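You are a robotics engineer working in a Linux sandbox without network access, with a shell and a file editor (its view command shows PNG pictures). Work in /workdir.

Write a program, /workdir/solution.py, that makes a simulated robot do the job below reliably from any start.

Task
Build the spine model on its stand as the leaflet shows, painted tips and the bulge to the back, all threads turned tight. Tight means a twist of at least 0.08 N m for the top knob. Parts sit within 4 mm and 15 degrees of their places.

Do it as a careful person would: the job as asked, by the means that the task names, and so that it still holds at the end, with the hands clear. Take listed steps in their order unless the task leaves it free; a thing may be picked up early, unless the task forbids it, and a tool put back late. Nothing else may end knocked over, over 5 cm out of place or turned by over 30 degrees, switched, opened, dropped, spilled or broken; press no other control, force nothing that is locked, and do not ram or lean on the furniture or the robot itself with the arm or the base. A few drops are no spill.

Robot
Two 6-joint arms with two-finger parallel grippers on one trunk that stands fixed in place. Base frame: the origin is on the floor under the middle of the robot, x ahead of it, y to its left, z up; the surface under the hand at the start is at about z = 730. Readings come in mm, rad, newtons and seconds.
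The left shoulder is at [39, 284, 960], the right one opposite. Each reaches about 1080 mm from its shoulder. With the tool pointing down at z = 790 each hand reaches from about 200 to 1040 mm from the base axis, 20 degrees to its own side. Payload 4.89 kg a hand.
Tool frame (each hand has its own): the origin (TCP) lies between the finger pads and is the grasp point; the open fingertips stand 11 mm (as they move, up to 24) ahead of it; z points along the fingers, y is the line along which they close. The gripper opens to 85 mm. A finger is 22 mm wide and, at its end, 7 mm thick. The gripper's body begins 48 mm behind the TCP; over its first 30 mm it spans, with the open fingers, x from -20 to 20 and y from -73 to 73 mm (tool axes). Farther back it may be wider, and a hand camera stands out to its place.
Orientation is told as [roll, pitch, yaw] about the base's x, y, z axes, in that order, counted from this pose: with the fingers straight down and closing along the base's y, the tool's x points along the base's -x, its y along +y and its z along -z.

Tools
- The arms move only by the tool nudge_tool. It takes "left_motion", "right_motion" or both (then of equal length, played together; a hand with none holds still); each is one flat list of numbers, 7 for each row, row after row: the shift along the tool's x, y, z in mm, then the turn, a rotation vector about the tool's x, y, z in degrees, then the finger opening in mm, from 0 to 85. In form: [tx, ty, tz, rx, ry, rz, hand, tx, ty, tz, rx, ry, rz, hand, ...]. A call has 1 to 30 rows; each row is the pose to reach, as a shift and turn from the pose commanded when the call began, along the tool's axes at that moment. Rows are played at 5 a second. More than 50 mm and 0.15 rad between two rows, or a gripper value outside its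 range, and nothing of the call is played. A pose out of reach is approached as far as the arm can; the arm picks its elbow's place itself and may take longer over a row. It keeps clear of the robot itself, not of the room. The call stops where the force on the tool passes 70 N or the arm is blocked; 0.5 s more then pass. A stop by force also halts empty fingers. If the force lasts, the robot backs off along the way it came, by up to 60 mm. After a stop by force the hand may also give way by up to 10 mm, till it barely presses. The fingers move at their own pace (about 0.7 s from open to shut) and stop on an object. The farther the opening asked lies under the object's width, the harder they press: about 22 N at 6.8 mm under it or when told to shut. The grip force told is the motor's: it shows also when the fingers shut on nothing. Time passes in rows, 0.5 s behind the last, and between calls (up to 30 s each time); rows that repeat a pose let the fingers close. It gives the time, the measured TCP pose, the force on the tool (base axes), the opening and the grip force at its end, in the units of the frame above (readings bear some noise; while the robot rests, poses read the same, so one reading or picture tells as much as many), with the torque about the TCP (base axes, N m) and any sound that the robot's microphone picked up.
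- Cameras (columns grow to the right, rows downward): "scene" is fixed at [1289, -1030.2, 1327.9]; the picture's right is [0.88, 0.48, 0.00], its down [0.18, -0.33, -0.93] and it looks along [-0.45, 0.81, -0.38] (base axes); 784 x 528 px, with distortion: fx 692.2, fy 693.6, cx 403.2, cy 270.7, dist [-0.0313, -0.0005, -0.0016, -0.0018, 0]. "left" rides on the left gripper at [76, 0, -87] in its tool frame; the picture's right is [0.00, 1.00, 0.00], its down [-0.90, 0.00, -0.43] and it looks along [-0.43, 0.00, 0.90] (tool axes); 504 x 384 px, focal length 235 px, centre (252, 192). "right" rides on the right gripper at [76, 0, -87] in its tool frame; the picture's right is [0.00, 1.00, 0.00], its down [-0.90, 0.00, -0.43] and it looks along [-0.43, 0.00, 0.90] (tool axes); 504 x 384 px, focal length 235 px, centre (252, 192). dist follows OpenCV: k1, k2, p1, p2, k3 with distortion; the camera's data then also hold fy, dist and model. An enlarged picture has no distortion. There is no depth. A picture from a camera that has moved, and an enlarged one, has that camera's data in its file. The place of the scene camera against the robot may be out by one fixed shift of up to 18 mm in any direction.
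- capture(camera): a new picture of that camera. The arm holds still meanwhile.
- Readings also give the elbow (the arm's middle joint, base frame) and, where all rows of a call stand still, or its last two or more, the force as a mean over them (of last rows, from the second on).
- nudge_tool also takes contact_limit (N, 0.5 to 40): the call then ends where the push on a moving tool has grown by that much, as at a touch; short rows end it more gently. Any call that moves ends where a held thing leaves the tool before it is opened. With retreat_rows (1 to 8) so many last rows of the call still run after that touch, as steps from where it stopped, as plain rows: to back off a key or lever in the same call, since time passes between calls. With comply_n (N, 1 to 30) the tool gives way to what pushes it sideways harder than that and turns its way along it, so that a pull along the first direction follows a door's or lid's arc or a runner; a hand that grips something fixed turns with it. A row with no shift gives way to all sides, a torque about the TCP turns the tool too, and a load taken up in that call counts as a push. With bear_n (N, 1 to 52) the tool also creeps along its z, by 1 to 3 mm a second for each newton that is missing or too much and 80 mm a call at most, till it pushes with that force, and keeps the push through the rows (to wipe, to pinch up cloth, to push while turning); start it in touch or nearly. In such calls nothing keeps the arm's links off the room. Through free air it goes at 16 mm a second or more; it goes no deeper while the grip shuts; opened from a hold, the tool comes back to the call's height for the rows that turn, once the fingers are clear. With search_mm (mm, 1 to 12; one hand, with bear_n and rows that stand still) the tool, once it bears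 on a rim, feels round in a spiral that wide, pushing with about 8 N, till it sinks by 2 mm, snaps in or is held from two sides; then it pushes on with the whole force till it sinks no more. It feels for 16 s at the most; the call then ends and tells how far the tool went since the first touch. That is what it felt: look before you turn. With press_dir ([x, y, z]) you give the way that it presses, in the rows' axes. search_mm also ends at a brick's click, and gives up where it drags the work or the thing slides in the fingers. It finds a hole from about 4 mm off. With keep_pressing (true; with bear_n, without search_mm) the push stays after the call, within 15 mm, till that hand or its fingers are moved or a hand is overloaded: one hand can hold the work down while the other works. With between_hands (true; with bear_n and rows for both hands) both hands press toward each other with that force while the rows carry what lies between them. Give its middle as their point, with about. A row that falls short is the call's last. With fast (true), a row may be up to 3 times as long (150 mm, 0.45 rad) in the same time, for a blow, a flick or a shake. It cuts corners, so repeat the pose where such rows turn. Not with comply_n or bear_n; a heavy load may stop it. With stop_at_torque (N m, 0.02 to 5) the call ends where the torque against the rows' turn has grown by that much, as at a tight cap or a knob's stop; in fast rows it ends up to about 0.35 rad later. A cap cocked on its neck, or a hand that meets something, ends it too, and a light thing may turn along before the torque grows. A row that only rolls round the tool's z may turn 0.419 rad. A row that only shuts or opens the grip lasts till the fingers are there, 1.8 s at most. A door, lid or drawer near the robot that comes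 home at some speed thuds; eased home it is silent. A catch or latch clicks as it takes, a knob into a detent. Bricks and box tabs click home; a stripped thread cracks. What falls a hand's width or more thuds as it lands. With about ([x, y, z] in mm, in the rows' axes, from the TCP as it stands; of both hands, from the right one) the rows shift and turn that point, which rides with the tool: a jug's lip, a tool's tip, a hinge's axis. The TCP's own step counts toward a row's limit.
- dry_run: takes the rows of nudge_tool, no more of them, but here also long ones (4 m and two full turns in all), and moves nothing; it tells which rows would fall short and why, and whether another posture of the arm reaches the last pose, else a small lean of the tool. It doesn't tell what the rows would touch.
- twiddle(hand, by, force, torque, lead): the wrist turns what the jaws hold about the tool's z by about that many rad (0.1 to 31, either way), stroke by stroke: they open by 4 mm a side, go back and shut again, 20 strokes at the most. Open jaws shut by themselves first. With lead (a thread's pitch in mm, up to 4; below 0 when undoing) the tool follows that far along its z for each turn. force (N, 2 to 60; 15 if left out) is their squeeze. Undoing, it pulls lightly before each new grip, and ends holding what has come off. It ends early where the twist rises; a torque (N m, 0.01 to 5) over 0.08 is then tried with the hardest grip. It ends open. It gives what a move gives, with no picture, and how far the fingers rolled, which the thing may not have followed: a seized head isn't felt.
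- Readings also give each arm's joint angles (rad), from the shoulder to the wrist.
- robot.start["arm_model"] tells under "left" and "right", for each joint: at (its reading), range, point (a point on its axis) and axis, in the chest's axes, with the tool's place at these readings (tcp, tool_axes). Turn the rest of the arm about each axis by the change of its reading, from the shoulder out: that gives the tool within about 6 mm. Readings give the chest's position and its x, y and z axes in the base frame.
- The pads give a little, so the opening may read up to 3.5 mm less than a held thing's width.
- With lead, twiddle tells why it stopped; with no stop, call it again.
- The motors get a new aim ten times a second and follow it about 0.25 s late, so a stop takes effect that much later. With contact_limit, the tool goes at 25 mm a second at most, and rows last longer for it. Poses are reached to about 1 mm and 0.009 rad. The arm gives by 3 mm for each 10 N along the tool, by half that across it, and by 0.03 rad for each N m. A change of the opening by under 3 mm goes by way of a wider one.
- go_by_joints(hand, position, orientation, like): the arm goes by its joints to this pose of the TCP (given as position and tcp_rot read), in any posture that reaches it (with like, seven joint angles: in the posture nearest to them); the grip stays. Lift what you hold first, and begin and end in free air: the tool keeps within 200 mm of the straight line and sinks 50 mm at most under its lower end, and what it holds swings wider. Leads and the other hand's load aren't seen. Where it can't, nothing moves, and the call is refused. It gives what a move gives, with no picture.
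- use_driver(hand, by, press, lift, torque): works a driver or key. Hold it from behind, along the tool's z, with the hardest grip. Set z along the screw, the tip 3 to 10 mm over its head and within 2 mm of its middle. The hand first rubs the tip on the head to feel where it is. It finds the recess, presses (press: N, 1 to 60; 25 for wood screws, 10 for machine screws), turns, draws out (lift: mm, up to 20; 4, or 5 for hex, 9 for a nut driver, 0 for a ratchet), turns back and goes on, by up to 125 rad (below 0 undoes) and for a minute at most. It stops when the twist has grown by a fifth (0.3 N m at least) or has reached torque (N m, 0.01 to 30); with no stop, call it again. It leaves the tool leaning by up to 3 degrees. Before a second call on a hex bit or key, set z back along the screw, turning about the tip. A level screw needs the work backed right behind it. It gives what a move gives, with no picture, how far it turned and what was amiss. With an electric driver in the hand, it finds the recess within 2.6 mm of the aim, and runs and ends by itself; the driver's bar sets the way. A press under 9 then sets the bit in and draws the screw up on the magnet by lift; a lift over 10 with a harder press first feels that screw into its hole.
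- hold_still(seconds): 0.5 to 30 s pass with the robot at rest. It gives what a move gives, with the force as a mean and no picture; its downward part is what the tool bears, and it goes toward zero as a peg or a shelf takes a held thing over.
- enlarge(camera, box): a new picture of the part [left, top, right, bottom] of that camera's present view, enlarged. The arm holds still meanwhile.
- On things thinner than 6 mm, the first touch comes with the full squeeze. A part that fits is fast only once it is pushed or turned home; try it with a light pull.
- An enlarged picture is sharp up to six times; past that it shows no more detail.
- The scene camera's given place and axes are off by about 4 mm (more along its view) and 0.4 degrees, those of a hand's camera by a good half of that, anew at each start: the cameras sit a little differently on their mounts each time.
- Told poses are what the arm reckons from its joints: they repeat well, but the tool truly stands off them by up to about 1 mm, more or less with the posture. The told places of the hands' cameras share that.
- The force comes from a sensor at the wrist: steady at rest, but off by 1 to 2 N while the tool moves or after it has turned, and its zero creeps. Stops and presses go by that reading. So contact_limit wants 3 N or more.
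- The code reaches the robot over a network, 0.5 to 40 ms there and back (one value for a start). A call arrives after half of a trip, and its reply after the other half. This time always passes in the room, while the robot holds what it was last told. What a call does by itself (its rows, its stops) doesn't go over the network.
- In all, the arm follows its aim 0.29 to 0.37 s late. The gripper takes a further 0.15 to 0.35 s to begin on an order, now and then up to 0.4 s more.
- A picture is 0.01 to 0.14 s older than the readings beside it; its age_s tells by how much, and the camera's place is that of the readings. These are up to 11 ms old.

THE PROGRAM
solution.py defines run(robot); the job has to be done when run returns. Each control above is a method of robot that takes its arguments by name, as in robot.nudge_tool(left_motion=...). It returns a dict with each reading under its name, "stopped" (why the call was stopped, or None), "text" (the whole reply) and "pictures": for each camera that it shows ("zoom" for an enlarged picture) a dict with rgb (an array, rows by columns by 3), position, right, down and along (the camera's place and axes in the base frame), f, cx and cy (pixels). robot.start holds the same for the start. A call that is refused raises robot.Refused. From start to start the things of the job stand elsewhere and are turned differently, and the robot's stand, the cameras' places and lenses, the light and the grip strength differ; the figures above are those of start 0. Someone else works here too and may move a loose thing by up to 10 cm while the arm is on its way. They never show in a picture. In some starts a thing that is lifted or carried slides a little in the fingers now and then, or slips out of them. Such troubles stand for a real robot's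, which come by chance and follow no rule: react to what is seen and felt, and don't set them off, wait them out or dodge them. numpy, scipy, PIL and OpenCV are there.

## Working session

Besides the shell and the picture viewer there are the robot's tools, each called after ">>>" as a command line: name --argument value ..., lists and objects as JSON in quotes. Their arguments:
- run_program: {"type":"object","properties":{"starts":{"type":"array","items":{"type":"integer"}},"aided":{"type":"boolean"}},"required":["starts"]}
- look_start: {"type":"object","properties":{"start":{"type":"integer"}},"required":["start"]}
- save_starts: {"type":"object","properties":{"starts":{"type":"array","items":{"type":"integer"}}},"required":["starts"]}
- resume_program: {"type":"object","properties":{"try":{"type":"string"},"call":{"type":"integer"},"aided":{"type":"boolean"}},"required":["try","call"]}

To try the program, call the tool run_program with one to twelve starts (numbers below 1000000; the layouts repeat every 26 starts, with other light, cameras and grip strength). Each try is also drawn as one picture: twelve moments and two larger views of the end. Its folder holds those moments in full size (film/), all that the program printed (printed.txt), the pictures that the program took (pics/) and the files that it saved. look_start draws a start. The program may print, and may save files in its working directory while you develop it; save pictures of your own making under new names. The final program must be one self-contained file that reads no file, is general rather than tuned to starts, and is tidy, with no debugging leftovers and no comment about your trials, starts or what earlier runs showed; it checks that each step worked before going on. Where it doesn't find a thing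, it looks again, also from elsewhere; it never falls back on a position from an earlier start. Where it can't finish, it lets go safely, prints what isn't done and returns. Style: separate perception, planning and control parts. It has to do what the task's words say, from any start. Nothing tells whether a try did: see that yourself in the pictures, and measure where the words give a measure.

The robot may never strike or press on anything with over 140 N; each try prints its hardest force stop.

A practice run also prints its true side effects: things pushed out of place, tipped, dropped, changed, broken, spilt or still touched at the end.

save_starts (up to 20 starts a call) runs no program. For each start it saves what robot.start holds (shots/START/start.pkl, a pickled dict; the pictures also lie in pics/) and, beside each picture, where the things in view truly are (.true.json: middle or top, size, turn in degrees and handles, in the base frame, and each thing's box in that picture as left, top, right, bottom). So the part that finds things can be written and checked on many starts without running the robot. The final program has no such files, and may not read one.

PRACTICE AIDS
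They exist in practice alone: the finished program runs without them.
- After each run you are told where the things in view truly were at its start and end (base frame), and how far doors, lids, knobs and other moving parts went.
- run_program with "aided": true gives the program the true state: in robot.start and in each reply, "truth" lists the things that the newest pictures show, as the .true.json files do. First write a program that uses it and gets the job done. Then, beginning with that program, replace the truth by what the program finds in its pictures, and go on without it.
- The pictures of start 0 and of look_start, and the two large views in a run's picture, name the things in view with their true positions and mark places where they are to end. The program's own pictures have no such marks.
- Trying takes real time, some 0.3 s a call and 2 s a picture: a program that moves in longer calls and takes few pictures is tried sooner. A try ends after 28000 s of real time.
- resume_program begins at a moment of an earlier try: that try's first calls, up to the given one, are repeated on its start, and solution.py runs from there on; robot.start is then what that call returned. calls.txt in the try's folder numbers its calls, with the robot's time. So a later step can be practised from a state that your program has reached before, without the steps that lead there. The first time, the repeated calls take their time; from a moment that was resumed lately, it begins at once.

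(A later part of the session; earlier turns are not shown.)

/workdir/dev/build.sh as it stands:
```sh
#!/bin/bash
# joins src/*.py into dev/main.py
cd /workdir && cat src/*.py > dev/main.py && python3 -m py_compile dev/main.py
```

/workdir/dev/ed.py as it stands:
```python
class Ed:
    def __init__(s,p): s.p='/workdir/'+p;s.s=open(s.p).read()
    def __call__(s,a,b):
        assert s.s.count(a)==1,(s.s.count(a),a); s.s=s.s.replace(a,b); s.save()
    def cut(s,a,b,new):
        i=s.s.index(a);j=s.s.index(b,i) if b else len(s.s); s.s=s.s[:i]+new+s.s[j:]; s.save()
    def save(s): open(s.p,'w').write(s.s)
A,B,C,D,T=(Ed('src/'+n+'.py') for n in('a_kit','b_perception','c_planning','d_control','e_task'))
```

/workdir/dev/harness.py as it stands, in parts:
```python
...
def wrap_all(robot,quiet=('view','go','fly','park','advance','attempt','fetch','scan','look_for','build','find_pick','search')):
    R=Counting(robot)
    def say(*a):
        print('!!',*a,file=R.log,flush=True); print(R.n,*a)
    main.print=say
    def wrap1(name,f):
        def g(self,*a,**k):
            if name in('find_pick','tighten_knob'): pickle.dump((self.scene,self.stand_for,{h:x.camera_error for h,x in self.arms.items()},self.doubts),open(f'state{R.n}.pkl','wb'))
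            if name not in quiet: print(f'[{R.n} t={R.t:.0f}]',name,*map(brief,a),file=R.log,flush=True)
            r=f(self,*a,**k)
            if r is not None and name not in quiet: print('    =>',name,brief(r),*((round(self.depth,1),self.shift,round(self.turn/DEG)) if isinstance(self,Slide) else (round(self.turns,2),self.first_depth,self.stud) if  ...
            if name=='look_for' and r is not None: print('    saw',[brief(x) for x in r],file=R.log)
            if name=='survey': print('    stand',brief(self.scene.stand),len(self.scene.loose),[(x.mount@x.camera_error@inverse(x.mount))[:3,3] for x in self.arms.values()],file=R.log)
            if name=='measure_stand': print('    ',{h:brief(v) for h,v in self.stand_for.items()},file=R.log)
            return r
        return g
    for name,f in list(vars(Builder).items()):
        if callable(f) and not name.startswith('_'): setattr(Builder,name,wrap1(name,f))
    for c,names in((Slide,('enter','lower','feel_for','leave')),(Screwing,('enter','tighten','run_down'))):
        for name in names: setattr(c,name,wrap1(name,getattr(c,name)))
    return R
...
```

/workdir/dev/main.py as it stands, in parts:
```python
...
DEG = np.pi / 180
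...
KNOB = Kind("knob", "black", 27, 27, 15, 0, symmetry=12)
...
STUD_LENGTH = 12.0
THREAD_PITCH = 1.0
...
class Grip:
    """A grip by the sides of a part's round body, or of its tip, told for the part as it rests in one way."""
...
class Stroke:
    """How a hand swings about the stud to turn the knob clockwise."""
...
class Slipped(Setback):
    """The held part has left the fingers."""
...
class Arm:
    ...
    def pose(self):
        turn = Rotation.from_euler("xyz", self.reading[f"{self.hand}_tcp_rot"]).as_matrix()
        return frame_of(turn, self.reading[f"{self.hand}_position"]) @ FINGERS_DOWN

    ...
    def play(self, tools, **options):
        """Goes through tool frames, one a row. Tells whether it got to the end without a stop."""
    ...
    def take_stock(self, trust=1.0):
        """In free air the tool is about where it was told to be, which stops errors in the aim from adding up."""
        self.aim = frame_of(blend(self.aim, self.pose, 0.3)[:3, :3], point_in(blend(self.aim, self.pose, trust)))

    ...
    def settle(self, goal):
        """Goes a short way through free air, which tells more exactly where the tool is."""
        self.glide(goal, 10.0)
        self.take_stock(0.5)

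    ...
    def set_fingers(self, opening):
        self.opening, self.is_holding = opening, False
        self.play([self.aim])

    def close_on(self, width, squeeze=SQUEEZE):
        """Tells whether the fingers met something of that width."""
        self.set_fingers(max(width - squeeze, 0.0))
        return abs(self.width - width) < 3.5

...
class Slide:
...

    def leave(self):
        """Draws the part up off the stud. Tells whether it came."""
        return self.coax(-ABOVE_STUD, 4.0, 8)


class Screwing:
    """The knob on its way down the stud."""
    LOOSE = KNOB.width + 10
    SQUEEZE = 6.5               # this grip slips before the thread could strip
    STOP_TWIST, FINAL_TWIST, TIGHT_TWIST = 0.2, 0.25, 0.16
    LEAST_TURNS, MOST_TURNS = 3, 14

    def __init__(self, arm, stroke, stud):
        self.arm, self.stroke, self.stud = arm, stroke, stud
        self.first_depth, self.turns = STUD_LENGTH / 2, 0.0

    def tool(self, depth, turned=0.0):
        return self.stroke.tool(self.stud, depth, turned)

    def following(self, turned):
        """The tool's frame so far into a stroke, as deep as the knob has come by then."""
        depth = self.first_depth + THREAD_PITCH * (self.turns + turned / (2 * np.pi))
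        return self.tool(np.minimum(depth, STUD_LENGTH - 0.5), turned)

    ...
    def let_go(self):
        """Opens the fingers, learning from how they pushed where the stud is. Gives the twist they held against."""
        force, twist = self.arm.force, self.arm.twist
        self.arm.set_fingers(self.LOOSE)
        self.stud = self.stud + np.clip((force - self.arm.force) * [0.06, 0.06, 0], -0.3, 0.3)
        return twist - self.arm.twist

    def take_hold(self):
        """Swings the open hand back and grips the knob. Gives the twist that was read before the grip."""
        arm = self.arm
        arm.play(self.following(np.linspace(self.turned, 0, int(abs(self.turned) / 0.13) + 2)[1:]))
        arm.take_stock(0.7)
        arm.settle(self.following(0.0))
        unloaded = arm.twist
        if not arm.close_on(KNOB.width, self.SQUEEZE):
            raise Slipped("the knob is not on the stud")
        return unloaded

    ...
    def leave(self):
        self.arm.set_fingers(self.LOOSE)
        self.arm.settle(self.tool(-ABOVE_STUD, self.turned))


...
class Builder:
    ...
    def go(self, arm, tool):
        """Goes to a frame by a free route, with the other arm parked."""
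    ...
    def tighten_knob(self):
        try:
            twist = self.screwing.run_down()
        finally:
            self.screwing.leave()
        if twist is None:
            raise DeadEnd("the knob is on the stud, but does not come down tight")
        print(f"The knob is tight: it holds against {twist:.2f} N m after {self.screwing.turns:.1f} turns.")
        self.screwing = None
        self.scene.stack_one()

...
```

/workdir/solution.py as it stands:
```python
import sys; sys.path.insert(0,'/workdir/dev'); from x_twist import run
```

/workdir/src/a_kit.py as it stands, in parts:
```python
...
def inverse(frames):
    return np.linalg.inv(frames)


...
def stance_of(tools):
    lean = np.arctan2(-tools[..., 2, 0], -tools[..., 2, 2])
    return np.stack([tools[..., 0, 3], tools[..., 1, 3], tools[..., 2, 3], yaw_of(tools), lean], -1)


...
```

```bash
cd /workdir/dev && python3 - <<'EOF'
from ed import *
D("    STOP_TWIST, FINAL_TWIST, TIGHT_TWIST = 0.2, 0.25, 0.16\n","    FREE_TWIST, TIGHT_TWIST, STOP_TWIST, FINAL_TWIST = 0.1, 0.16, 0.2, 0.25\n")
D.cut("    def take_hold(self):","    def leave(self):\n        self.arm.set_fingers(self.LOOSE)",'''    def take_hold(self, start=0.0):
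        """Swings the open hand to a point of the stroke and grips the knob. Gives the twist read before the grip."""
        arm = self.arm
        arm.play(self.following(np.linspace(self.turned, start, int(abs(self.turned - start) / 0.13) + 2)[1:]))
        arm.take_stock(0.7)
        arm.settle(self.following(start))
        unloaded = arm.twist
        if not arm.close_on(KNOB.width, self.SQUEEZE):
            raise Slipped("the knob is not on the stud")
        return unloaded

    def run_down(self):
        """Turns the knob stroke by stroke till it is tight, and gives the twist. None if it does not get so.

        A firm grip is stopped where the knob is down; a weak one slides round it instead.
        """
        stroke = np.linspace(0, self.stroke.sweep, round(self.stroke.sweep / (6 * DEG)) + 1)[1:]
        hard_strokes = 0
        while self.turns < self.MOST_TURNS and hard_strokes < 12:
            self.take_hold()
            self.arm.play(self.following(stroke), stop_at_torque=self.STOP_TWIST)
            resists = abs(self.let_go()) > self.FREE_TWIST or self.turned < 30 * DEG
            self.turns += self.turned / (2 * np.pi)
            if resists or self.first_depth + THREAD_PITCH * self.turns > STUD_LENGTH:
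                hard_strokes += 1
                twist = self.tighten()
                if twist >= self.TIGHT_TWIST and self.turns >= self.LEAST_TURNS:
                    return twist
        return None

    def tighten(self):
        """Turns on in small steps till the knob resists firmly, and lets go. Gives the twist it held against.

        The sensor's zero shifts as the hand turns, so the grip is taken anew every few steps.
        """
        for steps in np.arange(36).reshape(-1, 6) * DEG:
            unloaded = self.take_hold(steps[0])
            for turned in steps + DEG:
                self.arm.play([self.following(turned)])
                if self.arm.twist - unloaded >= self.FINAL_TWIST:
                    break
            twist = self.let_go()
            if twist >= self.TIGHT_TWIST:
                break
        self.turns += self.turned / (2 * np.pi)
        return twist

''')
T('''f"The knob is tight: it holds against {twist:.2f} N m after {self.screwing.turns:.1f} turns."''','''f"The knob is tight: it holds against {twist:.2f} N m."''')
EOF
sed -i "s/(Screwing,('enter','tighten','run_down'))/(Screwing,('enter','tighten','run_down','let_go'))/" harness.py
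cd /workdir && bash dev/build.sh && python3 dev/lint.py; cat > dev/x_twist.py <<'EOF'
import sys; sys.path.insert(0,'/workdir/dev')
from harness import *
def run(robot):
    R=wrap_all(robot);b=Builder(R);arm=min(b.arms.values(),key=lambda a:a.pose[2,3])
    st=stance_of(arm.pose);print(arm.hand,st/[1,1,1,DEG,DEG],arm.width,robot.start[arm.hand+'_grip_force'])
    lean=round(st[4]/DEG/10)*10*DEG
    stroke=Stroke(lean,round(st[3]/DEG/10)*10*DEG,90*DEG)
    knob=arm.pose@inverse(Grip(KNOB,0.,lean).hold);stud=np.r_[knob[:2,3],1074]
    s=Screwing(arm,stroke,stud);s.turns=5;s.first_depth=1074-knob[2,3]-5;print(s.first_depth,stud)
    s.let_go()
    print(s.run_down(),s.turns,R.n)
    for k in range(4):
        stroke.heading-=7*DEG;print(s.run_down(),s.turns,R.n)
    s.leave()
EOF
```

```text
unused def run 2065
0 []
```

>>> resume_program --try "038_start3019" --call 621

```text
start 3019: the program ran to its end; ended at 1490 s after 143 calls; force stops 0; side effects: none; picture: runs/042_start3019/film.png
truly, at the start (base frame, mm): large disc middle [930.0, -132.0, 735.0], turned 27.0 degrees; red marked vertebra middle [642.0, 18.0, 745.0], turned -49.0 degrees; bulging disc middle [924.0, -272.0, 735.0], turned -137.0 degrees; orange marked vertebra middle [499.0, 24.0, 745.0], turned -139.0 degrees; large disc middle [868.0, -305.0, 735.0], turned -64.0 degrees; yellow marked vertebra middle [663.0, -122.0, 744.0], turned 120.0 degrees; large disc middle [867.0, -178.0, 735.0], turned -111.0 degrees; green marked vertebra middle [688.0, 187.0, 744.0], turned 116.0 degrees; large disc middle [979.0, -208.0, 735.0], turned 12.0 degrees; teal marked vertebra middle [847.0, 157.0, 743.0], turned 30.0 degrees; small disc middle [839.0, -236.0, 734.0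], turned -49.0 degrees; blue marked vertebra middle [573.0, -56.0, 742.0], turned 58.0 degrees; small disc middle [701.0, -226.0, 734.0], turned 3.0 degrees; purple marked vertebra middle [585.0, 113.0, 741.0], turned 94.0 degrees; small disc middle [763.0, -174.0, 734.0], turned 162.0 degrees; top knob middle [1068.0, -162.0, 737.0], turned 71.0 degrees
truly, at the end (base frame, mm): large disc middle [816.0, -55.0, 964.0], turned -44.0 degrees; red marked vertebra middle [831.0, -40.0, 844.0], turned -45.0 degrees; bulging disc middle [815.0, -56.0, 855.0], turned -44.0 degrees; orange marked vertebra middle [827.0, -43.0, 877.0], turned -45.0 degrees; large disc middle [818.0, -52.0, 819.0], turned -46.0 degrees; yellow marked vertebra middle [826.0, -43.0, 911.0], turned -44.0 degrees; large disc middle [811.0, -60.0, 891.0], turned -45.0 degrees; green marked vertebra middle [829.0, -40.0, 944.0], turned -44.0 degrees; large disc middle [812.0, -58.0, 928.0], turned -45.0 degrees; teal marked vertebra middle [833.0, -36.0, 977.0], turned -45.0 degrees; small disc middle [819.0, -51.0, 997.0], turned -45.0 degrees; blue marked vertebra middle [837.0, -33.0, 1010.0], turned -45.0 degrees; small disc middle [822.0, -48.0, 1057.0], turned -45.0 degrees; purple marked vertebra middle [837.0, -31.0, 1041.0], turned -42.0 degrees; small disc middle [821.0, -49.0, 1028.0], turned 135.0 degrees; top knob middle [822.0, -48.0, 1070.0], turned 147.0 degrees
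right [ 821.    -50.6  1092.6    69.94   19.88] 26.1 13.0
6.235452095430219 [ 821.83  -48.15 1074.  ]
0.24000000000000002 5.992902911733365 28
0.18 6.259569578400032 43
0.31 6.398163311753794 87
0.26 6.634993037260643 119
0.25 6.689714918855273 141
```

```bash
cd /workdir && grep -E "=> " runs/$(ls runs | tail -1)/log.txt | awk '{printf "%s %.2f %s; ", $2,$3,$4}'
```

```text
let_go 0.01 5; let_go 0.06 5; let_go -0.01 5.25; let_go 0.01 5.5; let_go -0.02 5.75; let_go 0.24 5.99; tighten 0.24 5.99; run_down 0.24 5.99; let_go 0.20 5.99; let_go 0.18 6.24; tighten 0.18 6.26; run_down 0.18 6.26; let_go -0.01 6.26; let_go 0.06 6.33; let_go 0.01 6.33; let_go -0.04 6.33; let_go 0.31 6.33; tighten 0.31 6.4; run_down 0.31 6.4; let_go -0.04 6.4; let_go 0.03 6.59; let_go -0.03 6.59; let_go 0.26 6.59; tighten 0.26 6.63; run_down 0.26 6.63; let_go 0.05 6.63; let_go 0.06 6.66; let_go 0.25 6.66; tighten 0.25 6.69; run_down 0.25 6.69; 
```

```bash
cd /workdir && cp dev/main.py solution.py && cp solution.py dev/final_v3.py
```

```text
(no output)
```

>>> run_program --starts '[4006,4007,4104,4211,4310,4415,4520]'

```text
start 4006: the program ran to its end; ended at 1331 s after 658 calls; force stops 0; side effects: none; picture: runs/043_start4006/film.png
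truly, at the start (base frame, mm): large disc middle [646.0, -158.0, 735.0], turned 148.0 degrees; red marked vertebra middle [603.0, 142.0, 745.0], turned 84.0 degrees; bulging disc middle [881.0, -56.0, 735.0], turned -38.0 degrees; orange marked vertebra middle [436.0, 99.0, 745.0], turned 111.0 degrees; large disc middle [944.0, -131.0, 735.0], turned 62.0 degrees; yellow marked vertebra middle [596.0, -54.0, 744.0], turned -45.0 degrees; large disc middle [767.0, -199.0, 735.0], turned 16.0 degrees; green marked vertebra middle [655.0, 378.0, 744.0], turned -100.0 degrees; large disc middle [847.0, -161.0, 735.0], turned -151.0 degrees; teal marked vertebra middle [739.0, 254.0, 743.0], turned 72.0 degrees; small disc middle [1006.0, -44.0, 734.0], turned 99.0 degrees; blue marked vertebra middle [540.0, 33.0, 742.0], turned 50.0 degrees; small disc middle [840.0, 123.0, 734.0], turned 161.0 degrees; purple marked vertebra middle [501.0, 197.0, 741.0], turned -34.0 degrees; small disc middle [695.0, -237.0, 734.0], turned 152.0 degrees; top knob middle [884.0, -222.0, 737.0], turned -167.0 degrees
truly, at the end (base frame, mm): large disc middle [749.0, 19.0, 819.0], turned 135.0 degrees; red marked vertebra middle [760.0, 31.0, 844.0], turned -45.0 degrees; bulging disc middle [744.0, 15.0, 855.0], turned -44.0 degrees; orange marked vertebra middle [757.0, 28.0, 877.0], turned -45.0 degrees; large disc middle [740.0, 11.0, 892.0], turned 135.0 degrees; yellow marked vertebra middle [757.0, 28.0, 911.0], turned -44.0 degrees; large disc middle [741.0, 12.0, 928.0], turned -45.0 degrees; green marked vertebra middle [760.0, 30.0, 945.0], turned -46.0 degrees; large disc middle [744.0, 16.0, 964.0], turned 135.0 degrees; teal marked vertebra middle [763.0, 34.0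, 977.0], turned -45.0 degrees; small disc middle [750.0, 22.0, 1028.0], turned 135.0 degrees; blue marked vertebra middle [765.0, 38.0, 1010.0], turned -46.0 degrees; small disc middle [751.0, 23.0, 1057.0], turned 135.0 degrees; purple marked vertebra middle [768.0, 39.0, 1041.0], turned -45.0 degrees; small disc middle [748.0, 20.0, 997.0], turned 135.0 degrees; top knob middle [751.0, 22.0, 1070.0], turned -25.0 degrees
Setback: the fingers did not close on the L5 (red tip).
The knob is tight: it holds against 0.36 N m.
The spine model is built.

start 4007: the program ran to its end; ended at 1400 s after 703 calls; force stops 0; side effects: none; picture: runs/043_start4007/film.png
truly, at the start (base frame, mm): large disc middle [930.0, -131.0, 735.0], turned 27.0 degrees; red marked vertebra middle [642.0, 18.0, 745.0], turned -49.0 degrees; bulging disc middle [924.0, -271.0, 735.0], turned -137.0 degrees; orange marked vertebra middle [499.0, 24.0, 745.0], turned -139.0 degrees; large disc middle [868.0, -305.0, 735.0], turned -64.0 degrees; yellow marked vertebra middle [663.0, -122.0, 744.0], turned 120.0 degrees; large disc middle [867.0, -178.0, 735.0], turned -111.0 degrees; green marked vertebra middle [688.0, 187.0, 744.0], turned 116.0 degrees; large disc middle [979.0, -208.0, 735.0], turned 12.0 degrees; teal marked vertebra middle [847.0, 158.0, 743.0], turned 30.0 degrees; small disc middle [839.0, -236.0, 734.0], turned -49.0 degrees; blue marked vertebra middle [573.0, -56.0, 742.0], turned 58.0 degrees; small disc middle [701.0, -225.0, 734.0], turned 3.0 degrees; purple marked vertebra middle [585.0, 113.0, 741.0], turned 94.0 degrees; small disc middle [763.0, -174.0, 734.0], turned 162.0 degrees; top knob middle [1068.0, -162.0, 737.0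], turned 71.0 degrees
truly, at the end (base frame, mm): large disc middle [812.0, -58.0, 928.0], turned -46.0 degrees; red marked vertebra middle [830.0, -39.0, 844.0], turned -46.0 degrees; bulging disc middle [815.0, -54.0, 855.0], turned -46.0 degrees; orange marked vertebra middle [827.0, -42.0, 877.0], turned -46.0 degrees; large disc middle [818.0, -51.0, 819.0], turned -46.0 degrees; yellow marked vertebra middle [826.0, -42.0, 911.0], turned -45.0 degrees; large disc middle [811.0, -58.0, 892.0], turned -55.0 degrees; green marked vertebra middle [830.0, -40.0, 944.0], turned -46.0 degrees; large disc middle [815.0, -54.0, 964.0], turned -45.0 degrees; teal marked vertebra middle [835.0, -38.0, 977.0], turned -51.0 degrees; small disc middle [819.0, -50.0, 997.0], turned -46.0 degrees; blue marked vertebra middle [836.0, -33.0, 1010.0], turned -46.0 degrees; small disc middle [822.0, -47.0, 1057.0], turned -46.0 degrees; purple marked vertebra middle [839.0, -31.0, 1041.0], turned -46.0 degrees; small disc middle [821.0, -48.0, 1028.0], turned 134.0 degrees; top knob middle [822.0, -47.0, 1070.0], turned 143.0 degrees
The knob is tight: it holds against 0.51 N m.
The spine model is built.

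start 4104: the program ran to its end; ended at 1405 s after 664 calls; force stops 0; side effects: none; picture: runs/043_start4104/film.png
truly, at the start (base frame, mm): large disc middle [577.0, -44.0, 735.0], turned -49.0 degrees; red marked vertebra middle [607.0, 235.0, 745.0], turned 2.0 degrees; bulging disc middle [724.0, -96.0, 735.0], turned 148.0 degrees; orange marked vertebra middle [308.0, -78.0, 745.0], turned 139.0 degrees; large disc middle [817.0, 18.0, 735.0], turned 75.0 degrees; yellow marked vertebra middle [457.0, -72.0, 744.0], turned 32.0 degrees; large disc middle [710.0, 153.0, 735.0], turned -5.0 degrees; green marked vertebra middle [344.0, 292.0, 744.0], turned 162.0 degrees; large disc middle [711.0, 98.0, 735.0], turned -167.0 degrees; teal marked vertebra middle [381.0, 154.0, 743.0], turned -96.0 degrees; small disc middle [755.0, 18.0, 734.0], turned -92.0 degrees; blue marked vertebra middle [260.0, 42.0, 742.0], turned 11.0 degrees; small disc middle [678.0, -7.0, 734.0], turned 122.0 degrees; purple marked vertebra middle [363.0, 52.0, 741.0], turned -53.0 degrees; small disc middle [813.0, 227.0, 734.0], turned -177.0 degrees; top knob middle [826.0, -140.0, 737.0], turned 17.0 degrees
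truly, at the end (base frame, mm): large disc middle [564.0, 84.0, 928.0], turned 0.0 degrees; red marked vertebra middle [566.0, 109.0, 844.0], turned 0.0 degrees; bulging disc middle [564.0, 87.0, 855.0], turned 5.0 degrees; orange marked vertebra middle [564.0, 105.0, 877.0], turned 0.0 degrees; large disc middle [564.0, 87.0, 964.0], turned 0.0 degrees; yellow marked vertebra middle [566.0, 104.0, 911.0], turned -4.0 degrees; large disc middle [564.0, 92.0, 819.0], turned 0.0 degrees; green marked vertebra middle [564.0, 107.0, 945.0], turned 1.0 degrees; large disc middle [565.0, 81.0, 891.0], turned 180.0 degrees; teal marked vertebra middle [565.0, 114.0, 977.0], turned 0.0 degrees; small disc middle [565.0, 97.0, 1057.0], turned 0.0 degrees; blue marked vertebra middle [565.0, 118.0, 1010.0], turned -2.0 degrees; small disc middle [565.0, 97.0, 1028.0], turned -179.0 degrees; purple marked vertebra middle [565.0, 120.0, 1041.0], turned 0.0 degrees; small disc middle [564.0, 93.0, 997.0], turned -180.0 degrees; top knob middle [565.0, 97.0, 1070.0], turned 97.0 degrees
Setback: a part slipped out of the left hand.
Setback: a part slipped out of the right hand.
Setback: the fingers did not close on the L1 (teal tip).
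The knob is tight: it holds against 0.25 N m.
The spine model is built.

start 4211: the program ran to its end; ended at 1867 s after 1232 calls; force stops 0; side effects: none; picture: runs/043_start4211/film.png
truly, at the start (base frame, mm): large disc middle [1076.0, -182.0, 735.0], turned 173.0 degrees; red marked vertebra middle [642.0, 76.0, 745.0], turned -123.0 degrees; bulging disc middle [970.0, -144.0, 735.0], turned 177.0 degrees; orange marked vertebra middle [435.0, 40.0, 745.0], turned -53.0 degrees; large disc middle [734.0, -280.0, 735.0], turned 163.0 degrees; yellow marked vertebra middle [572.0, -144.0, 744.0], turned -37.0 degrees; large disc middle [670.0, -183.0, 735.0], turned -58.0 degrees; green marked vertebra middle [607.0, 229.0, 744.0], turned -135.0 degrees; large disc middle [901.0, -75.0, 735.0], turned 137.0 degrees; teal marked vertebra middle [714.0, 173.0, 743.0], turned -164.0 degrees; small disc middle [845.0, -131.0, 734.0], turned -101.0 degrees; blue marked vertebra middle [536.0, -43.0, 742.0], turned -43.0 degrees; small disc middle [914.0, -190.0, 734.0], turned -22.0 degrees; purple marked vertebra middle [493.0, 155.0, 741.0], turned 179.0 degrees; small disc middle [956.0, -286.0, 734.0], turned 129.0 degrees; top knob middle [820.0, 93.0, 737.0], turned 164.0 degrees
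truly, at the end (base frame, mm): large disc middle [744.0, -54.0, 964.0], turned 135.0 degrees; red marked vertebra middle [760.0, -41.0, 844.0], turned -45.0 degrees; bulging disc middle [744.0, -55.0, 855.0], turned -44.0 degrees; orange marked vertebra middle [756.0, -42.0, 877.0], turned -45.0 degrees; large disc middle [740.0, -58.0, 928.0], turned 135.0 degrees; yellow marked vertebra middle [756.0, -43.0, 911.0], turned -45.0 degrees; large disc middle [740.0, -59.0, 891.0], turned -45.0 degrees; green marked vertebra middle [759.0, -40.0, 945.0], turned -45.0 degrees; large disc middle [747.0, -51.0, 819.0], turned 136.0 degrees; teal marked vertebra middle [764.0, -37.0, 977.0], turned -46.0 degrees; small disc middle [748.0, -51.0, 997.0], turned -45.0 degrees; blue marked vertebra middle [766.0, -34.0, 1010.0], turned -45.0 degrees; small disc middle [750.0, -49.0, 1028.0], turned -45.0 degrees; purple marked vertebra middle [768.0, -32.0, 1041.0], turned -45.0 degrees; small disc middle [751.0, -48.0, 1057.0], turned 134.0 degrees; top knob middle [751.0, -48.0, 1070.0], turned -154.0 degrees
The knob is tight: it holds against 0.18 N m.
The spine model is built.

start 4310: the program ran to its end; ended at 1304 s after 663 calls; force stops 0; side effects: none; picture: runs/043_start4310/film.png
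truly, at the start (base frame, mm): large disc middle [670.0, -88.0, 735.0], turned 81.0 degrees; red marked vertebra middle [475.0, 20.0, 745.0], turned 3.0 degrees; bulging disc middle [926.0, 162.0, 735.0], turned 89.0 degrees; orange marked vertebra middle [333.0, -97.0, 745.0], turned -10.0 degrees; large disc middle [763.0, -80.0, 735.0], turned 95.0 degrees; yellow marked vertebra middle [587.0, -94.0, 744.0], turned 0.0 degrees; large disc middle [629.0, -176.0, 735.0], turned -91.0 degrees; green marked vertebra middle [371.0, 227.0, 744.0], turned -161.0 degrees; large disc middle [759.0, 58.0, 735.0], turned -81.0 degrees; teal marked vertebra middle [450.0, 118.0, 743.0], turned 0.0 degrees; small disc middle [765.0, -14.0, 734.0], turned 87.0 degrees; blue marked vertebra middle [458.0, -107.0, 742.0], turned -145.0 degrees; small disc middle [815.0, -101.0, 734.0], turned -90.0 degrees; purple marked vertebra middle [317.0, 13.0, 741.0], turned 33.0 degrees; small disc middle [748.0, -154.0, 734.0], turned 141.0 degrees; top knob middle [940.0, 94.0, 737.0], turned 35.0 degrees
truly, at the end (base frame, mm): large disc middle [616.0, 32.0, 892.0], turned 179.0 degrees; red marked vertebra middle [616.0, 59.0, 844.0], turned 0.0 degrees; bulging disc middle [616.0, 38.0, 855.0], turned -1.0 degrees; orange marked vertebra middle [616.0, 54.0, 877.0], turned 0.0 degrees; large disc middle [616.0, 34.0, 928.0], turned 179.0 degrees; yellow marked vertebra middle [616.0, 54.0, 911.0], turned 0.0 degrees; large disc middle [616.0, 43.0, 819.0], turned 0.0 degrees; green marked vertebra middle [615.0, 58.0, 945.0], turned 0.0 degrees; large disc middle [616.0, 37.0, 964.0], turned 0.0 degrees; teal marked vertebra middle [616.0, 64.0, 977.0], turned 1.0 degrees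; small disc middle [616.0, 48.0, 1057.0], turned 0.0 degrees; blue marked vertebra middle [615.0, 68.0, 1010.0], turned 0.0 degrees; small disc middle [616.0, 47.0, 1028.0], turned -2.0 degrees; purple marked vertebra middle [616.0, 70.0, 1041.0], turned 0.0 degrees; small disc middle [616.0, 43.0, 997.0], turned 180.0 degrees; top knob middle [615.0, 47.0, 1070.0], turned 125.0 degrees
Setback: the fingers did not close on the blue disc.
The knob is tight: it holds against 0.24 N m.
The spine model is built.

start 4415: the program ran to its end; ended at 1221 s after 562 calls; force stops 0; side effects: none; picture: runs/043_start4415/film.png
truly, at the start (base frame, mm): large disc middle [839.0, -237.0, 735.0], turned -174.0 degrees; red marked vertebra middle [570.0, -7.0, 745.0], turned 80.0 degrees; bulging disc middle [828.0, -1.0, 735.0], turned 69.0 degrees; orange marked vertebra middle [394.0, 3.0, 745.0], turned 137.0 degrees; large disc middle [940.0, -184.0, 735.0], turned -29.0 degrees; yellow marked vertebra middle [591.0, -160.0, 744.0], turned -54.0 degrees; large disc middle [650.0, -321.0, 735.0], turned 143.0 degrees; green marked vertebra middle [574.0, 166.0, 744.0], turned -35.0 degrees; large disc middle [895.0, -53.0, 735.0], turned 142.0 degrees; teal marked vertebra middle [710.0, 138.0, 743.0], turned -168.0 degrees; small disc middle [707.0, -404.0, 734.0], turned -7.0 degrees; blue marked vertebra middle [443.0, -118.0, 742.0], turned 148.0 degrees; small disc middle [798.0, -168.0, 734.0], turned 0.0 degrees; purple marked vertebra middle [491.0, 92.0, 741.0], turned 103.0 degrees; small disc middle [747.0, -325.0, 734.0], turned 46.0 degrees; top knob middle [692.0, -232.0, 737.0], turned -143.0 degrees
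truly, at the end (base frame, mm): large disc middle [709.0, -90.0, 964.0], turned 141.0 degrees; red marked vertebra middle [724.0, -75.0, 844.0], turned -45.0 degrees; bulging disc middle [708.0, -90.0, 855.0], turned -45.0 degrees; orange marked vertebra middle [720.0, -77.0, 877.0], turned -44.0 degrees; large disc middle [705.0, -93.0, 928.0], turned -44.0 degrees; yellow marked vertebra middle [721.0, -77.0, 911.0], turned -45.0 degrees; large disc middle [704.0, -94.0, 891.0], turned 135.0 degrees; green marked vertebra middle [723.0, -75.0, 945.0], turned -45.0 degrees; large disc middle [712.0, -87.0, 819.0], turned 135.0 degrees; teal marked vertebra middle [727.0, -71.0, 977.0], turned -45.0 degrees; small disc middle [716.0, -83.0, 1057.0], turned 134.0 degrees; blue marked vertebra middle [730.0, -68.0, 1010.0], turned -45.0 degrees; small disc middle [712.0, -86.0, 997.0], turned -45.0 degrees; purple marked vertebra middle [732.0, -67.0, 1041.0], turned -46.0 degrees; small disc middle [715.0, -84.0, 1028.0], turned 135.0 degrees; top knob middle [716.0, -83.0, 1070.0], turned -116.0 degrees
The knob is tight: it holds against 0.33 N m.
The spine model is built.

start 4520: the program ran to its end; ended at 1349 s after 658 calls; force stops 0; side effects: none; picture: runs/043_start4520/film.png
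truly, at the start (base frame, mm): large disc middle [577.0, -44.0, 735.0], turned -49.0 degrees; red marked vertebra middle [607.0, 235.0, 745.0], turned 2.0 degrees; bulging disc middle [724.0, -96.0, 735.0], turned 148.0 degrees; orange marked vertebra middle [308.0, -78.0, 745.0], turned 139.0 degrees; large disc middle [817.0, 18.0, 735.0], turned 75.0 degrees; yellow marked vertebra middle [457.0, -72.0, 744.0], turned 32.0 degrees; large disc middle [710.0, 153.0, 735.0], turned -5.0 degrees; green marked vertebra middle [344.0, 292.0, 744.0], turned 162.0 degrees; large disc middle [711.0, 98.0, 735.0], turned -167.0 degrees; teal marked vertebra middle [381.0, 154.0, 743.0], turned -96.0 degrees; small disc middle [755.0, 18.0, 734.0], turned -92.0 degrees; blue marked vertebra middle [260.0, 42.0, 742.0], turned 11.0 degrees; small disc middle [678.0, -7.0, 734.0], turned 122.0 degrees; purple marked vertebra middle [363.0, 52.0, 741.0], turned -53.0 degrees; small disc middle [813.0, 227.0, 734.0], turned -177.0 degrees; top knob middle [826.0, -140.0, 737.0], turned 17.0 degrees
truly, at the end (base frame, mm): large disc middle [566.0, 83.0, 928.0], turned 0.0 degrees; red marked vertebra middle [564.0, 109.0, 844.0], turned 0.0 degrees; bulging disc middle [564.0, 88.0, 855.0], turned 1.0 degrees; orange marked vertebra middle [564.0, 105.0, 877.0], turned 0.0 degrees; large disc middle [566.0, 88.0, 964.0], turned -1.0 degrees; yellow marked vertebra middle [565.0, 104.0, 911.0], turned -2.0 degrees; large disc middle [565.0, 93.0, 819.0], turned 1.0 degrees; green marked vertebra middle [566.0, 108.0, 945.0], turned -1.0 degrees; large disc middle [564.0, 83.0, 892.0], turned 180.0 degrees; teal marked vertebra middle [566.0, 113.0, 977.0], turned 0.0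 degrees; small disc middle [565.0, 97.0, 1057.0], turned 0.0 degrees; blue marked vertebra middle [566.0, 118.0, 1010.0], turned 0.0 degrees; small disc middle [564.0, 95.0, 1028.0], turned 180.0 degrees; purple marked vertebra middle [566.0, 120.0, 1041.0], turned -2.0 degrees; small disc middle [566.0, 93.0, 997.0], turned 180.0 degrees; top knob middle [565.0, 97.0, 1070.0], turned 34.0 degrees
The knob is tight: it holds against 0.29 N m.
The spine model is built.
```

```bash
cd /workdir && dev/cl 043_start4211 | tail -c 60; python3 - <<'EOF'
for run in ('043_start4211',):
    L=[l.split() for l in open(f'/workdir/runs/{run}/calls.txt')]
    last=max(int(l[0]) for l in L if l[3]!='nudge_tool')
    print(' '.join(f"{l[0]}:{float(l[1])-float(p[1]):.1f}" for p,l in zip(L,L[1:]) if int(l[0])>last and float(l[1])-float(p[1])>2.6))
EOF
```

```text
805 421@832 439@874 444@883 459@920 473@942 489@980 492@983
493:2.7 495:3.1 498:3.6 502:5.7 512:2.7 532:2.9 617:2.7 692:2.7 697:2.9 702:2.8 707:2.7 748:3.4 867:2.7 943:3.0 1037:2.6 1083:2.8 1117:2.8 1232:3.9
```

```bash
cd /workdir && python3 - <<'EOF'
for run in ('043_start4211',):
    L=[l.split() for l in open(f'/workdir/runs/{run}/calls.txt')]
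    d=[float(l[1])-float(p[1]) for p,l in zip(L,L[1:]) if int(l[0])>=500]
    for i in range(0,len(d),100): print(500+i,''.join('.' if x<1.15 else str(int(x+.3)) for x in d[i:i+100]))
EOF
cat > dev/x_twist2.py <<'EOF'
import sys; sys.path.insert(0,'/workdir/dev')
from harness import *
def run(robot):
    R=wrap_all(robot);b=Builder(R);arm=min(b.arms.values(),key=lambda a:a.pose[2,3])
    st=stance_of(arm.pose);print(arm.hand,st/[1,1,1,DEG,DEG],arm.width,robot.start[arm.hand+'_grip_force'],arm.force,arm.twist)
EOF
```

```text
500 2.61..2212.2312.1212.1212.2212.1312.2212.2222.2212.111..1......2..1......1..1......1..1..1...1..2...
600 ...1..2......11.2312.2211.1......1..1......1..1......1..1.........1......1..1......11.1212.1312.1312
700 .1312.1312.2......1..1......1..1......1..12.....3..2......1..1......12.1212.1221.1212.1212.1212.1211
800 .2......1..2......2..1......1..1......1..1......1..1......12.1222.1312.1212.2212.2212.2212.2211.1...
900 ...1..1......2..1......2..1......1..1..2...3..1......21.1212.2212.2211.1211.1......1..1......1..1...
1000 ...1..1......1..1......2..1......11.1212.2211.1......2..1......1..1......1..1...2..3..1......1..1...
1100 ...11.1212.1212.1322.1212.1211.1212.1212.1212.2211.1......1..1......1..1......2..1......2..1......1.
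1200 .1......22.111..1......2..1..1.14
```

```bash
cd /workdir && ls && ls dev src && grep -n "class Screwing" -A 190 src/*.py | cut -d- -f2- | head -260
```

```text
dev
pics
runs
shots
solution.py
src
src_v1
start0
view
dev:
__pycache__
build.sh
cl
ed.py
exp_mech.py
final_v1.py
final_v2.py
final_v3.py
fit.py
harness.py
lg
lib.py
lint.py
main.py
mont.py
prof.pkl
res.txt
stereo.py
t_cnt.py
t_drop.py
t_front.py
t_hand.py
t_hand2.py
t_hand3.py
t_hand4.py
t_label.py
t_map.py
t_mem.py
t_parts.py
t_perc.py
t_pics.py
t_plan.py
t_stat.py
t_x.py
x_drop.py
x_flip.py
x_knob.py
x_look.py
x_mess.py
x_peek.py
x_res.py
x_roll.py
x_twist.py
x_twist2.py

src:
a_kit.py
b_perception.py
c_planning.py
d_control.py
e_task.py
src/d_control.py:225:class Screwing:
226-    """The knob on its way down the stud."""
227-    LOOSE = KNOB.width + 10
228-    SQUEEZE = 6.5               # this grip slips before the thread could strip
229-    FREE_TWIST, TIGHT_TWIST, STOP_TWIST, FINAL_TWIST = 0.1, 0.16, 0.2, 0.25
230-    LEAST_TURNS, MOST_TURNS = 3, 14
231-
232-    def __init__(self, arm, stroke, stud):
233-        self.arm, self.stroke, self.stud = arm, stroke, stud
234-        self.first_depth, self.turns = STUD_LENGTH / 2, 0.0
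235-
236-    def tool(self, depth, turned=0.0):
237-        return self.stroke.tool(self.stud, depth, turned)
238-
239-    def following(self, turned):
240-        """The tool's frame so far into a stroke, as deep as the knob has come by then."""
241-        depth = self.first_depth + THREAD_PITCH * (self.turns + turned / (2 * np.pi))
242-        return self.tool(np.minimum(depth, STUD_LENGTH - 0.5), turned)
243-
244-    @property
245-    def turned(self):
246-        return wrap(self.stroke.heading - yaw_of(self.arm.aim))
247-
248-    @property
249-    def offset(self):
250-        """From the stud's tip to the underside of the held knob."""
251-        return point_in(self.arm.pose) - point_in(self.tool(0.0))
252-
253-    def enter(self):
254-        """Feels the knob's hole onto the stud. Tells whether it is on; if not, the hand is back above it."""
255-        arm = self.arm
256-        arm.settle(self.tool(-7))
257-        if not arm.glide(self.tool(10), 0.6, contact_limit=3):
258-            if self.offset[2] > -4.5:
259-                arm.play([arm.aim] * 5, bear_n=5, search_mm=5, press_dir=[float(-axis) for axis in arm.aim[2, :3]])
260-                arm.aim = arm.pose
261-            if 3.5 < -self.offset[2] < 9:
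262-                self.first_depth = -self.offset[2]
263-                self.stud = self.stud + self.offset * [0.4, 0.4, 0]
264-                return True
265-        return not arm.glide(raised(arm.aim, ABOVE_STUD - self.offset[2]), 2.0, contact_limit=8)
266-
267-    def let_go(self):
268-        """Opens the fingers, learning from how they pushed where the stud is. Gives the twist they held against."""
269-        force, twist = self.arm.force, self.arm.twist
270-        self.arm.set_fingers(self.LOOSE)
271-        self.stud = self.stud + np.clip((force - self.arm.force) * [0.06, 0.06, 0], -0.3, 0.3)
272-        return twist - self.arm.twist
273-
274-    def take_hold(self, start=0.0):
275-        """Swings the open hand to a point of the stroke and grips the knob. Gives the twist read before the grip."""
276-        arm = self.arm
277-        arm.play(self.following(np.linspace(self.turned, start, int(abs(self.turned - start) / 0.13) + 2)[1:]))
278-        arm.take_stock(0.7)
279-        arm.settle(self.following(start))
280-        unloaded = arm.twist
281-        if not arm.close_on(KNOB.width, self.SQUEEZE):
282-            raise Slipped("the knob is not on the stud")
283-        return unloaded
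284-
285-    def run_down(self):
286-        """Turns the knob stroke by stroke till it is tight, and gives the twist. None if it does not get so.
287-
288-        A firm grip is stopped where the knob is down; a weak one slides round it instead.
289-        """
290-        stroke = np.linspace(0, self.stroke.sweep, round(self.stroke.sweep / (6 * DEG)) + 1)[1:]
291-        hard_strokes = 0
292-        while self.turns < self.MOST_TURNS and hard_strokes < 12:
293-            self.take_hold()
294-            self.arm.play(self.following(stroke), stop_at_torque=self.STOP_TWIST)
295-            resists = abs(self.let_go()) > self.FREE_TWIST or self.turned < 30 * DEG
296-            self.turns += self.turned / (2 * np.pi)
297-            if resists or self.first_depth + THREAD_PITCH * self.turns > STUD_LENGTH:
298-                hard_strokes += 1
299-                twist = self.tighten()
300-                if twist >= self.TIGHT_TWIST and self.turns >= self.LEAST_TURNS:
301-                    return twist
302-        return None
303-
304-    def tighten(self):
305-        """Turns on in small steps till the knob resists firmly, and lets go. Gives the twist it held against.
306-
307-        The sensor's zero shifts as the hand turns, so the grip is taken anew every few steps.
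308-        """
309-        for steps in np.arange(36).reshape(-1, 6) * DEG:
310-            unloaded = self.take_hold(steps[0])
311-            for turned in steps + DEG:
312-                self.arm.play([self.following(turned)])
313-                if self.arm.twist - unloaded >= self.FINAL_TWIST:
314-                    break
315-            twist = self.let_go()
316-            if twist >= self.TIGHT_TWIST:
317-                break
318-        self.turns += self.turned / (2 * np.pi)
319-        return twist
320-
321-    def leave(self):
322-        self.arm.set_fingers(self.LOOSE)
323-        self.arm.settle(self.tool(-ABOVE_STUD, self.turned))
```

```bash
cd /workdir && cat dev/x_twist.py; echo ------; cat dev/x_twist2.py; echo ------; cat dev/ed.py; echo -----; cat dev/harness.py; cat dev/build.sh; cmp solution.py dev/final_v3.py && echo same
```

```text
import sys; sys.path.insert(0,'/workdir/dev')
from harness import *
def run(robot):
    R=wrap_all(robot);b=Builder(R);arm=min(b.arms.values(),key=lambda a:a.pose[2,3])
    st=stance_of(arm.pose);print(arm.hand,st/[1,1,1,DEG,DEG],arm.width,robot.start[arm.hand+'_grip_force'])
    lean=round(st[4]/DEG/10)*10*DEG
    stroke=Stroke(lean,round(st[3]/DEG/10)*10*DEG,90*DEG)
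    knob=arm.pose@inverse(Grip(KNOB,0.,lean).hold);stud=np.r_[knob[:2,3],1074]
    s=Screwing(arm,stroke,stud);s.turns=5;s.first_depth=1074-knob[2,3]-5;print(s.first_depth,stud)
    s.let_go()
    print(s.run_down(),s.turns,R.n)
    for k in range(4):
        stroke.heading-=7*DEG;print(s.run_down(),s.turns,R.n)
    s.leave()
------
import sys; sys.path.insert(0,'/workdir/dev')
from harness import *
def run(robot):
    R=wrap_all(robot);b=Builder(R);arm=min(b.arms.values(),key=lambda a:a.pose[2,3])
    st=stance_of(arm.pose);print(arm.hand,st/[1,1,1,DEG,DEG],arm.width,robot.start[arm.hand+'_grip_force'],arm.force,arm.twist)
------
class Ed:
    def __init__(s,p): s.p='/workdir/'+p;s.s=open(s.p).read()
    def __call__(s,a,b):
        assert s.s.count(a)==1,(s.s.count(a),a); s.s=s.s.replace(a,b); s.save()
    def cut(s,a,b,new):
        i=s.s.index(a);j=s.s.index(b,i) if b else len(s.s); s.s=s.s[:i]+new+s.s[j:]; s.save()
    def save(s): open(s.p,'w').write(s.s)
A,B,C,D,T=(Ed('src/'+n+'.py') for n in('a_kit','b_perception','c_planning','d_control','e_task'))
-----
"""dev wrapper: logs the steps of main.Builder and pickles its state after each"""
import sys,pickle,time,traceback; sys.path.insert(0,'/workdir/dev')
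import numpy as np, main
from main import *
np.set_printoptions(precision=2,suppress=True,linewidth=170)
class Counting:
    def __init__(s,r): s.r=r;s.start=r.start;s.Refused=r.Refused;s.n=0;s.t=0;s.log=open('log.txt','w')
    def __getattr__(s,k):
        def f(**kw):
            r=getattr(s.r,k)(**kw);s.n+=1;s.t=r.get('t',s.t)
            h=kw.get('hand') or kw.get('camera') or ('left' if 'left_motion' in kw else 'right')
            if k not in('capture','enlarge'): print('      ',s.n,k[:5],h[0],len(kw.get(h+'_motion',[]))//7,{a:b for a,b in kw.items() if 'motion' not in a},*[r.get(h+'_'+q) for q in('position','force','moment','gripper_width')],r.get('stopped') or '',r.get('heard') or '',file=s.log,flush=True)
            else: print('      ',s.n,k,h[0],file=s.log)
            if r.get('heard'): print('  HEARD',s.n,r['heard'],file=s.log)
            return r
        return f
def brief(a):
    if isinstance(a,Pick): return f'{a.hand} {brief(a.part)} turn {a.grip.turn/DEG:.0f} lean {a.grip.lean/DEG:.0f}'+('' if a.spot is None else ' -> '+brief(a.spot))
    if isinstance(a,Part): return f'{a.kind.name} {brief(a.pose)} {a.score:.2f}'+' LEANS'*a.leans
    if isinstance(a,np.ndarray) and a.shape==(4,4): return f'{a[:3,3].round(1)} {yaw_of(a)/DEG:.0f}'
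    if isinstance(a,Arm): return a.hand
    if isinstance(a,Kind): return a.name
    return str(a)[:80]
def by_name(n): return [k for k in LEAFLET if k.name==n][0]
Kind.__reduce__=lambda k:(by_name,(k.name,))
def wrap_all(robot,quiet=('view','go','fly','park','advance','attempt','fetch','scan','look_for','build','find_pick','search')):
    R=Counting(robot)
    def say(*a):
        print('!!',*a,file=R.log,flush=True); print(R.n,*a)
    main.print=say
    def wrap1(name,f):
        def g(self,*a,**k):
            if name in('find_pick','tighten_knob'): pickle.dump((self.scene,self.stand_for,{h:x.camera_error for h,x in self.arms.items()},self.doubts),open(f'state{R.n}.pkl','wb'))
            if name not in quiet: print(f'[{R.n} t={R.t:.0f}]',name,*map(brief,a),file=R.log,flush=True)
            r=f(self,*a,**k)
            if r is not None and name not in quiet: print('    =>',name,brief(r),*((round(self.depth,1),self.shift,round(self.turn/DEG)) if isinstance(self,Slide) else (round(self.turns,2),self.first_depth,self.stud) if isinstance(self,Screwing) else ()),file=R.log)
            if name=='look_for' and r is not None: print('    saw',[brief(x) for x in r],file=R.log)
            if name=='survey': print('    stand',brief(self.scene.stand),len(self.scene.loose),[(x.mount@x.camera_error@inverse(x.mount))[:3,3] for x in self.arms.values()],file=R.log)
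            if name=='measure_stand': print('    ',{h:brief(v) for h,v in self.stand_for.items()},file=R.log)
            return r
        return g
    for name,f in list(vars(Builder).items()):
        if callable(f) and not name.startswith('_'): setattr(Builder,name,wrap1(name,f))
    for c,names in((Slide,('enter','lower','feel_for','leave')),(Screwing,('enter','tighten','run_down','let_go'))):
        for name in names: setattr(c,name,wrap1(name,getattr(c,name)))
    return R
def run(robot): main.run(wrap_all(robot))
def restore(robot,path):
    R=wrap_all(robot);b=Builder(R);b.scene,b.stand_for,err,*d=pickle.load(open('/workdir/runs/'+path,'rb'))
    b.surveys=1;b.scene.__dict__.setdefault('fallen',set())
    if d: b.doubts=d[0]
    else: b.scene.overturned=set();b.scene.failed_grips=[]
    for h,x in b.arms.items(): x.camera_error=err[h]
    return R,b
def finish(b):
    try: b.build();print('built')
    except DeadEnd as e: print('DEAD END',e)
    b.stand_clear()
#!/bin/bash
# joins src/*.py into dev/main.py
cd /workdir && cat src/*.py > dev/main.py && python3 -m py_compile dev/main.py
same
```

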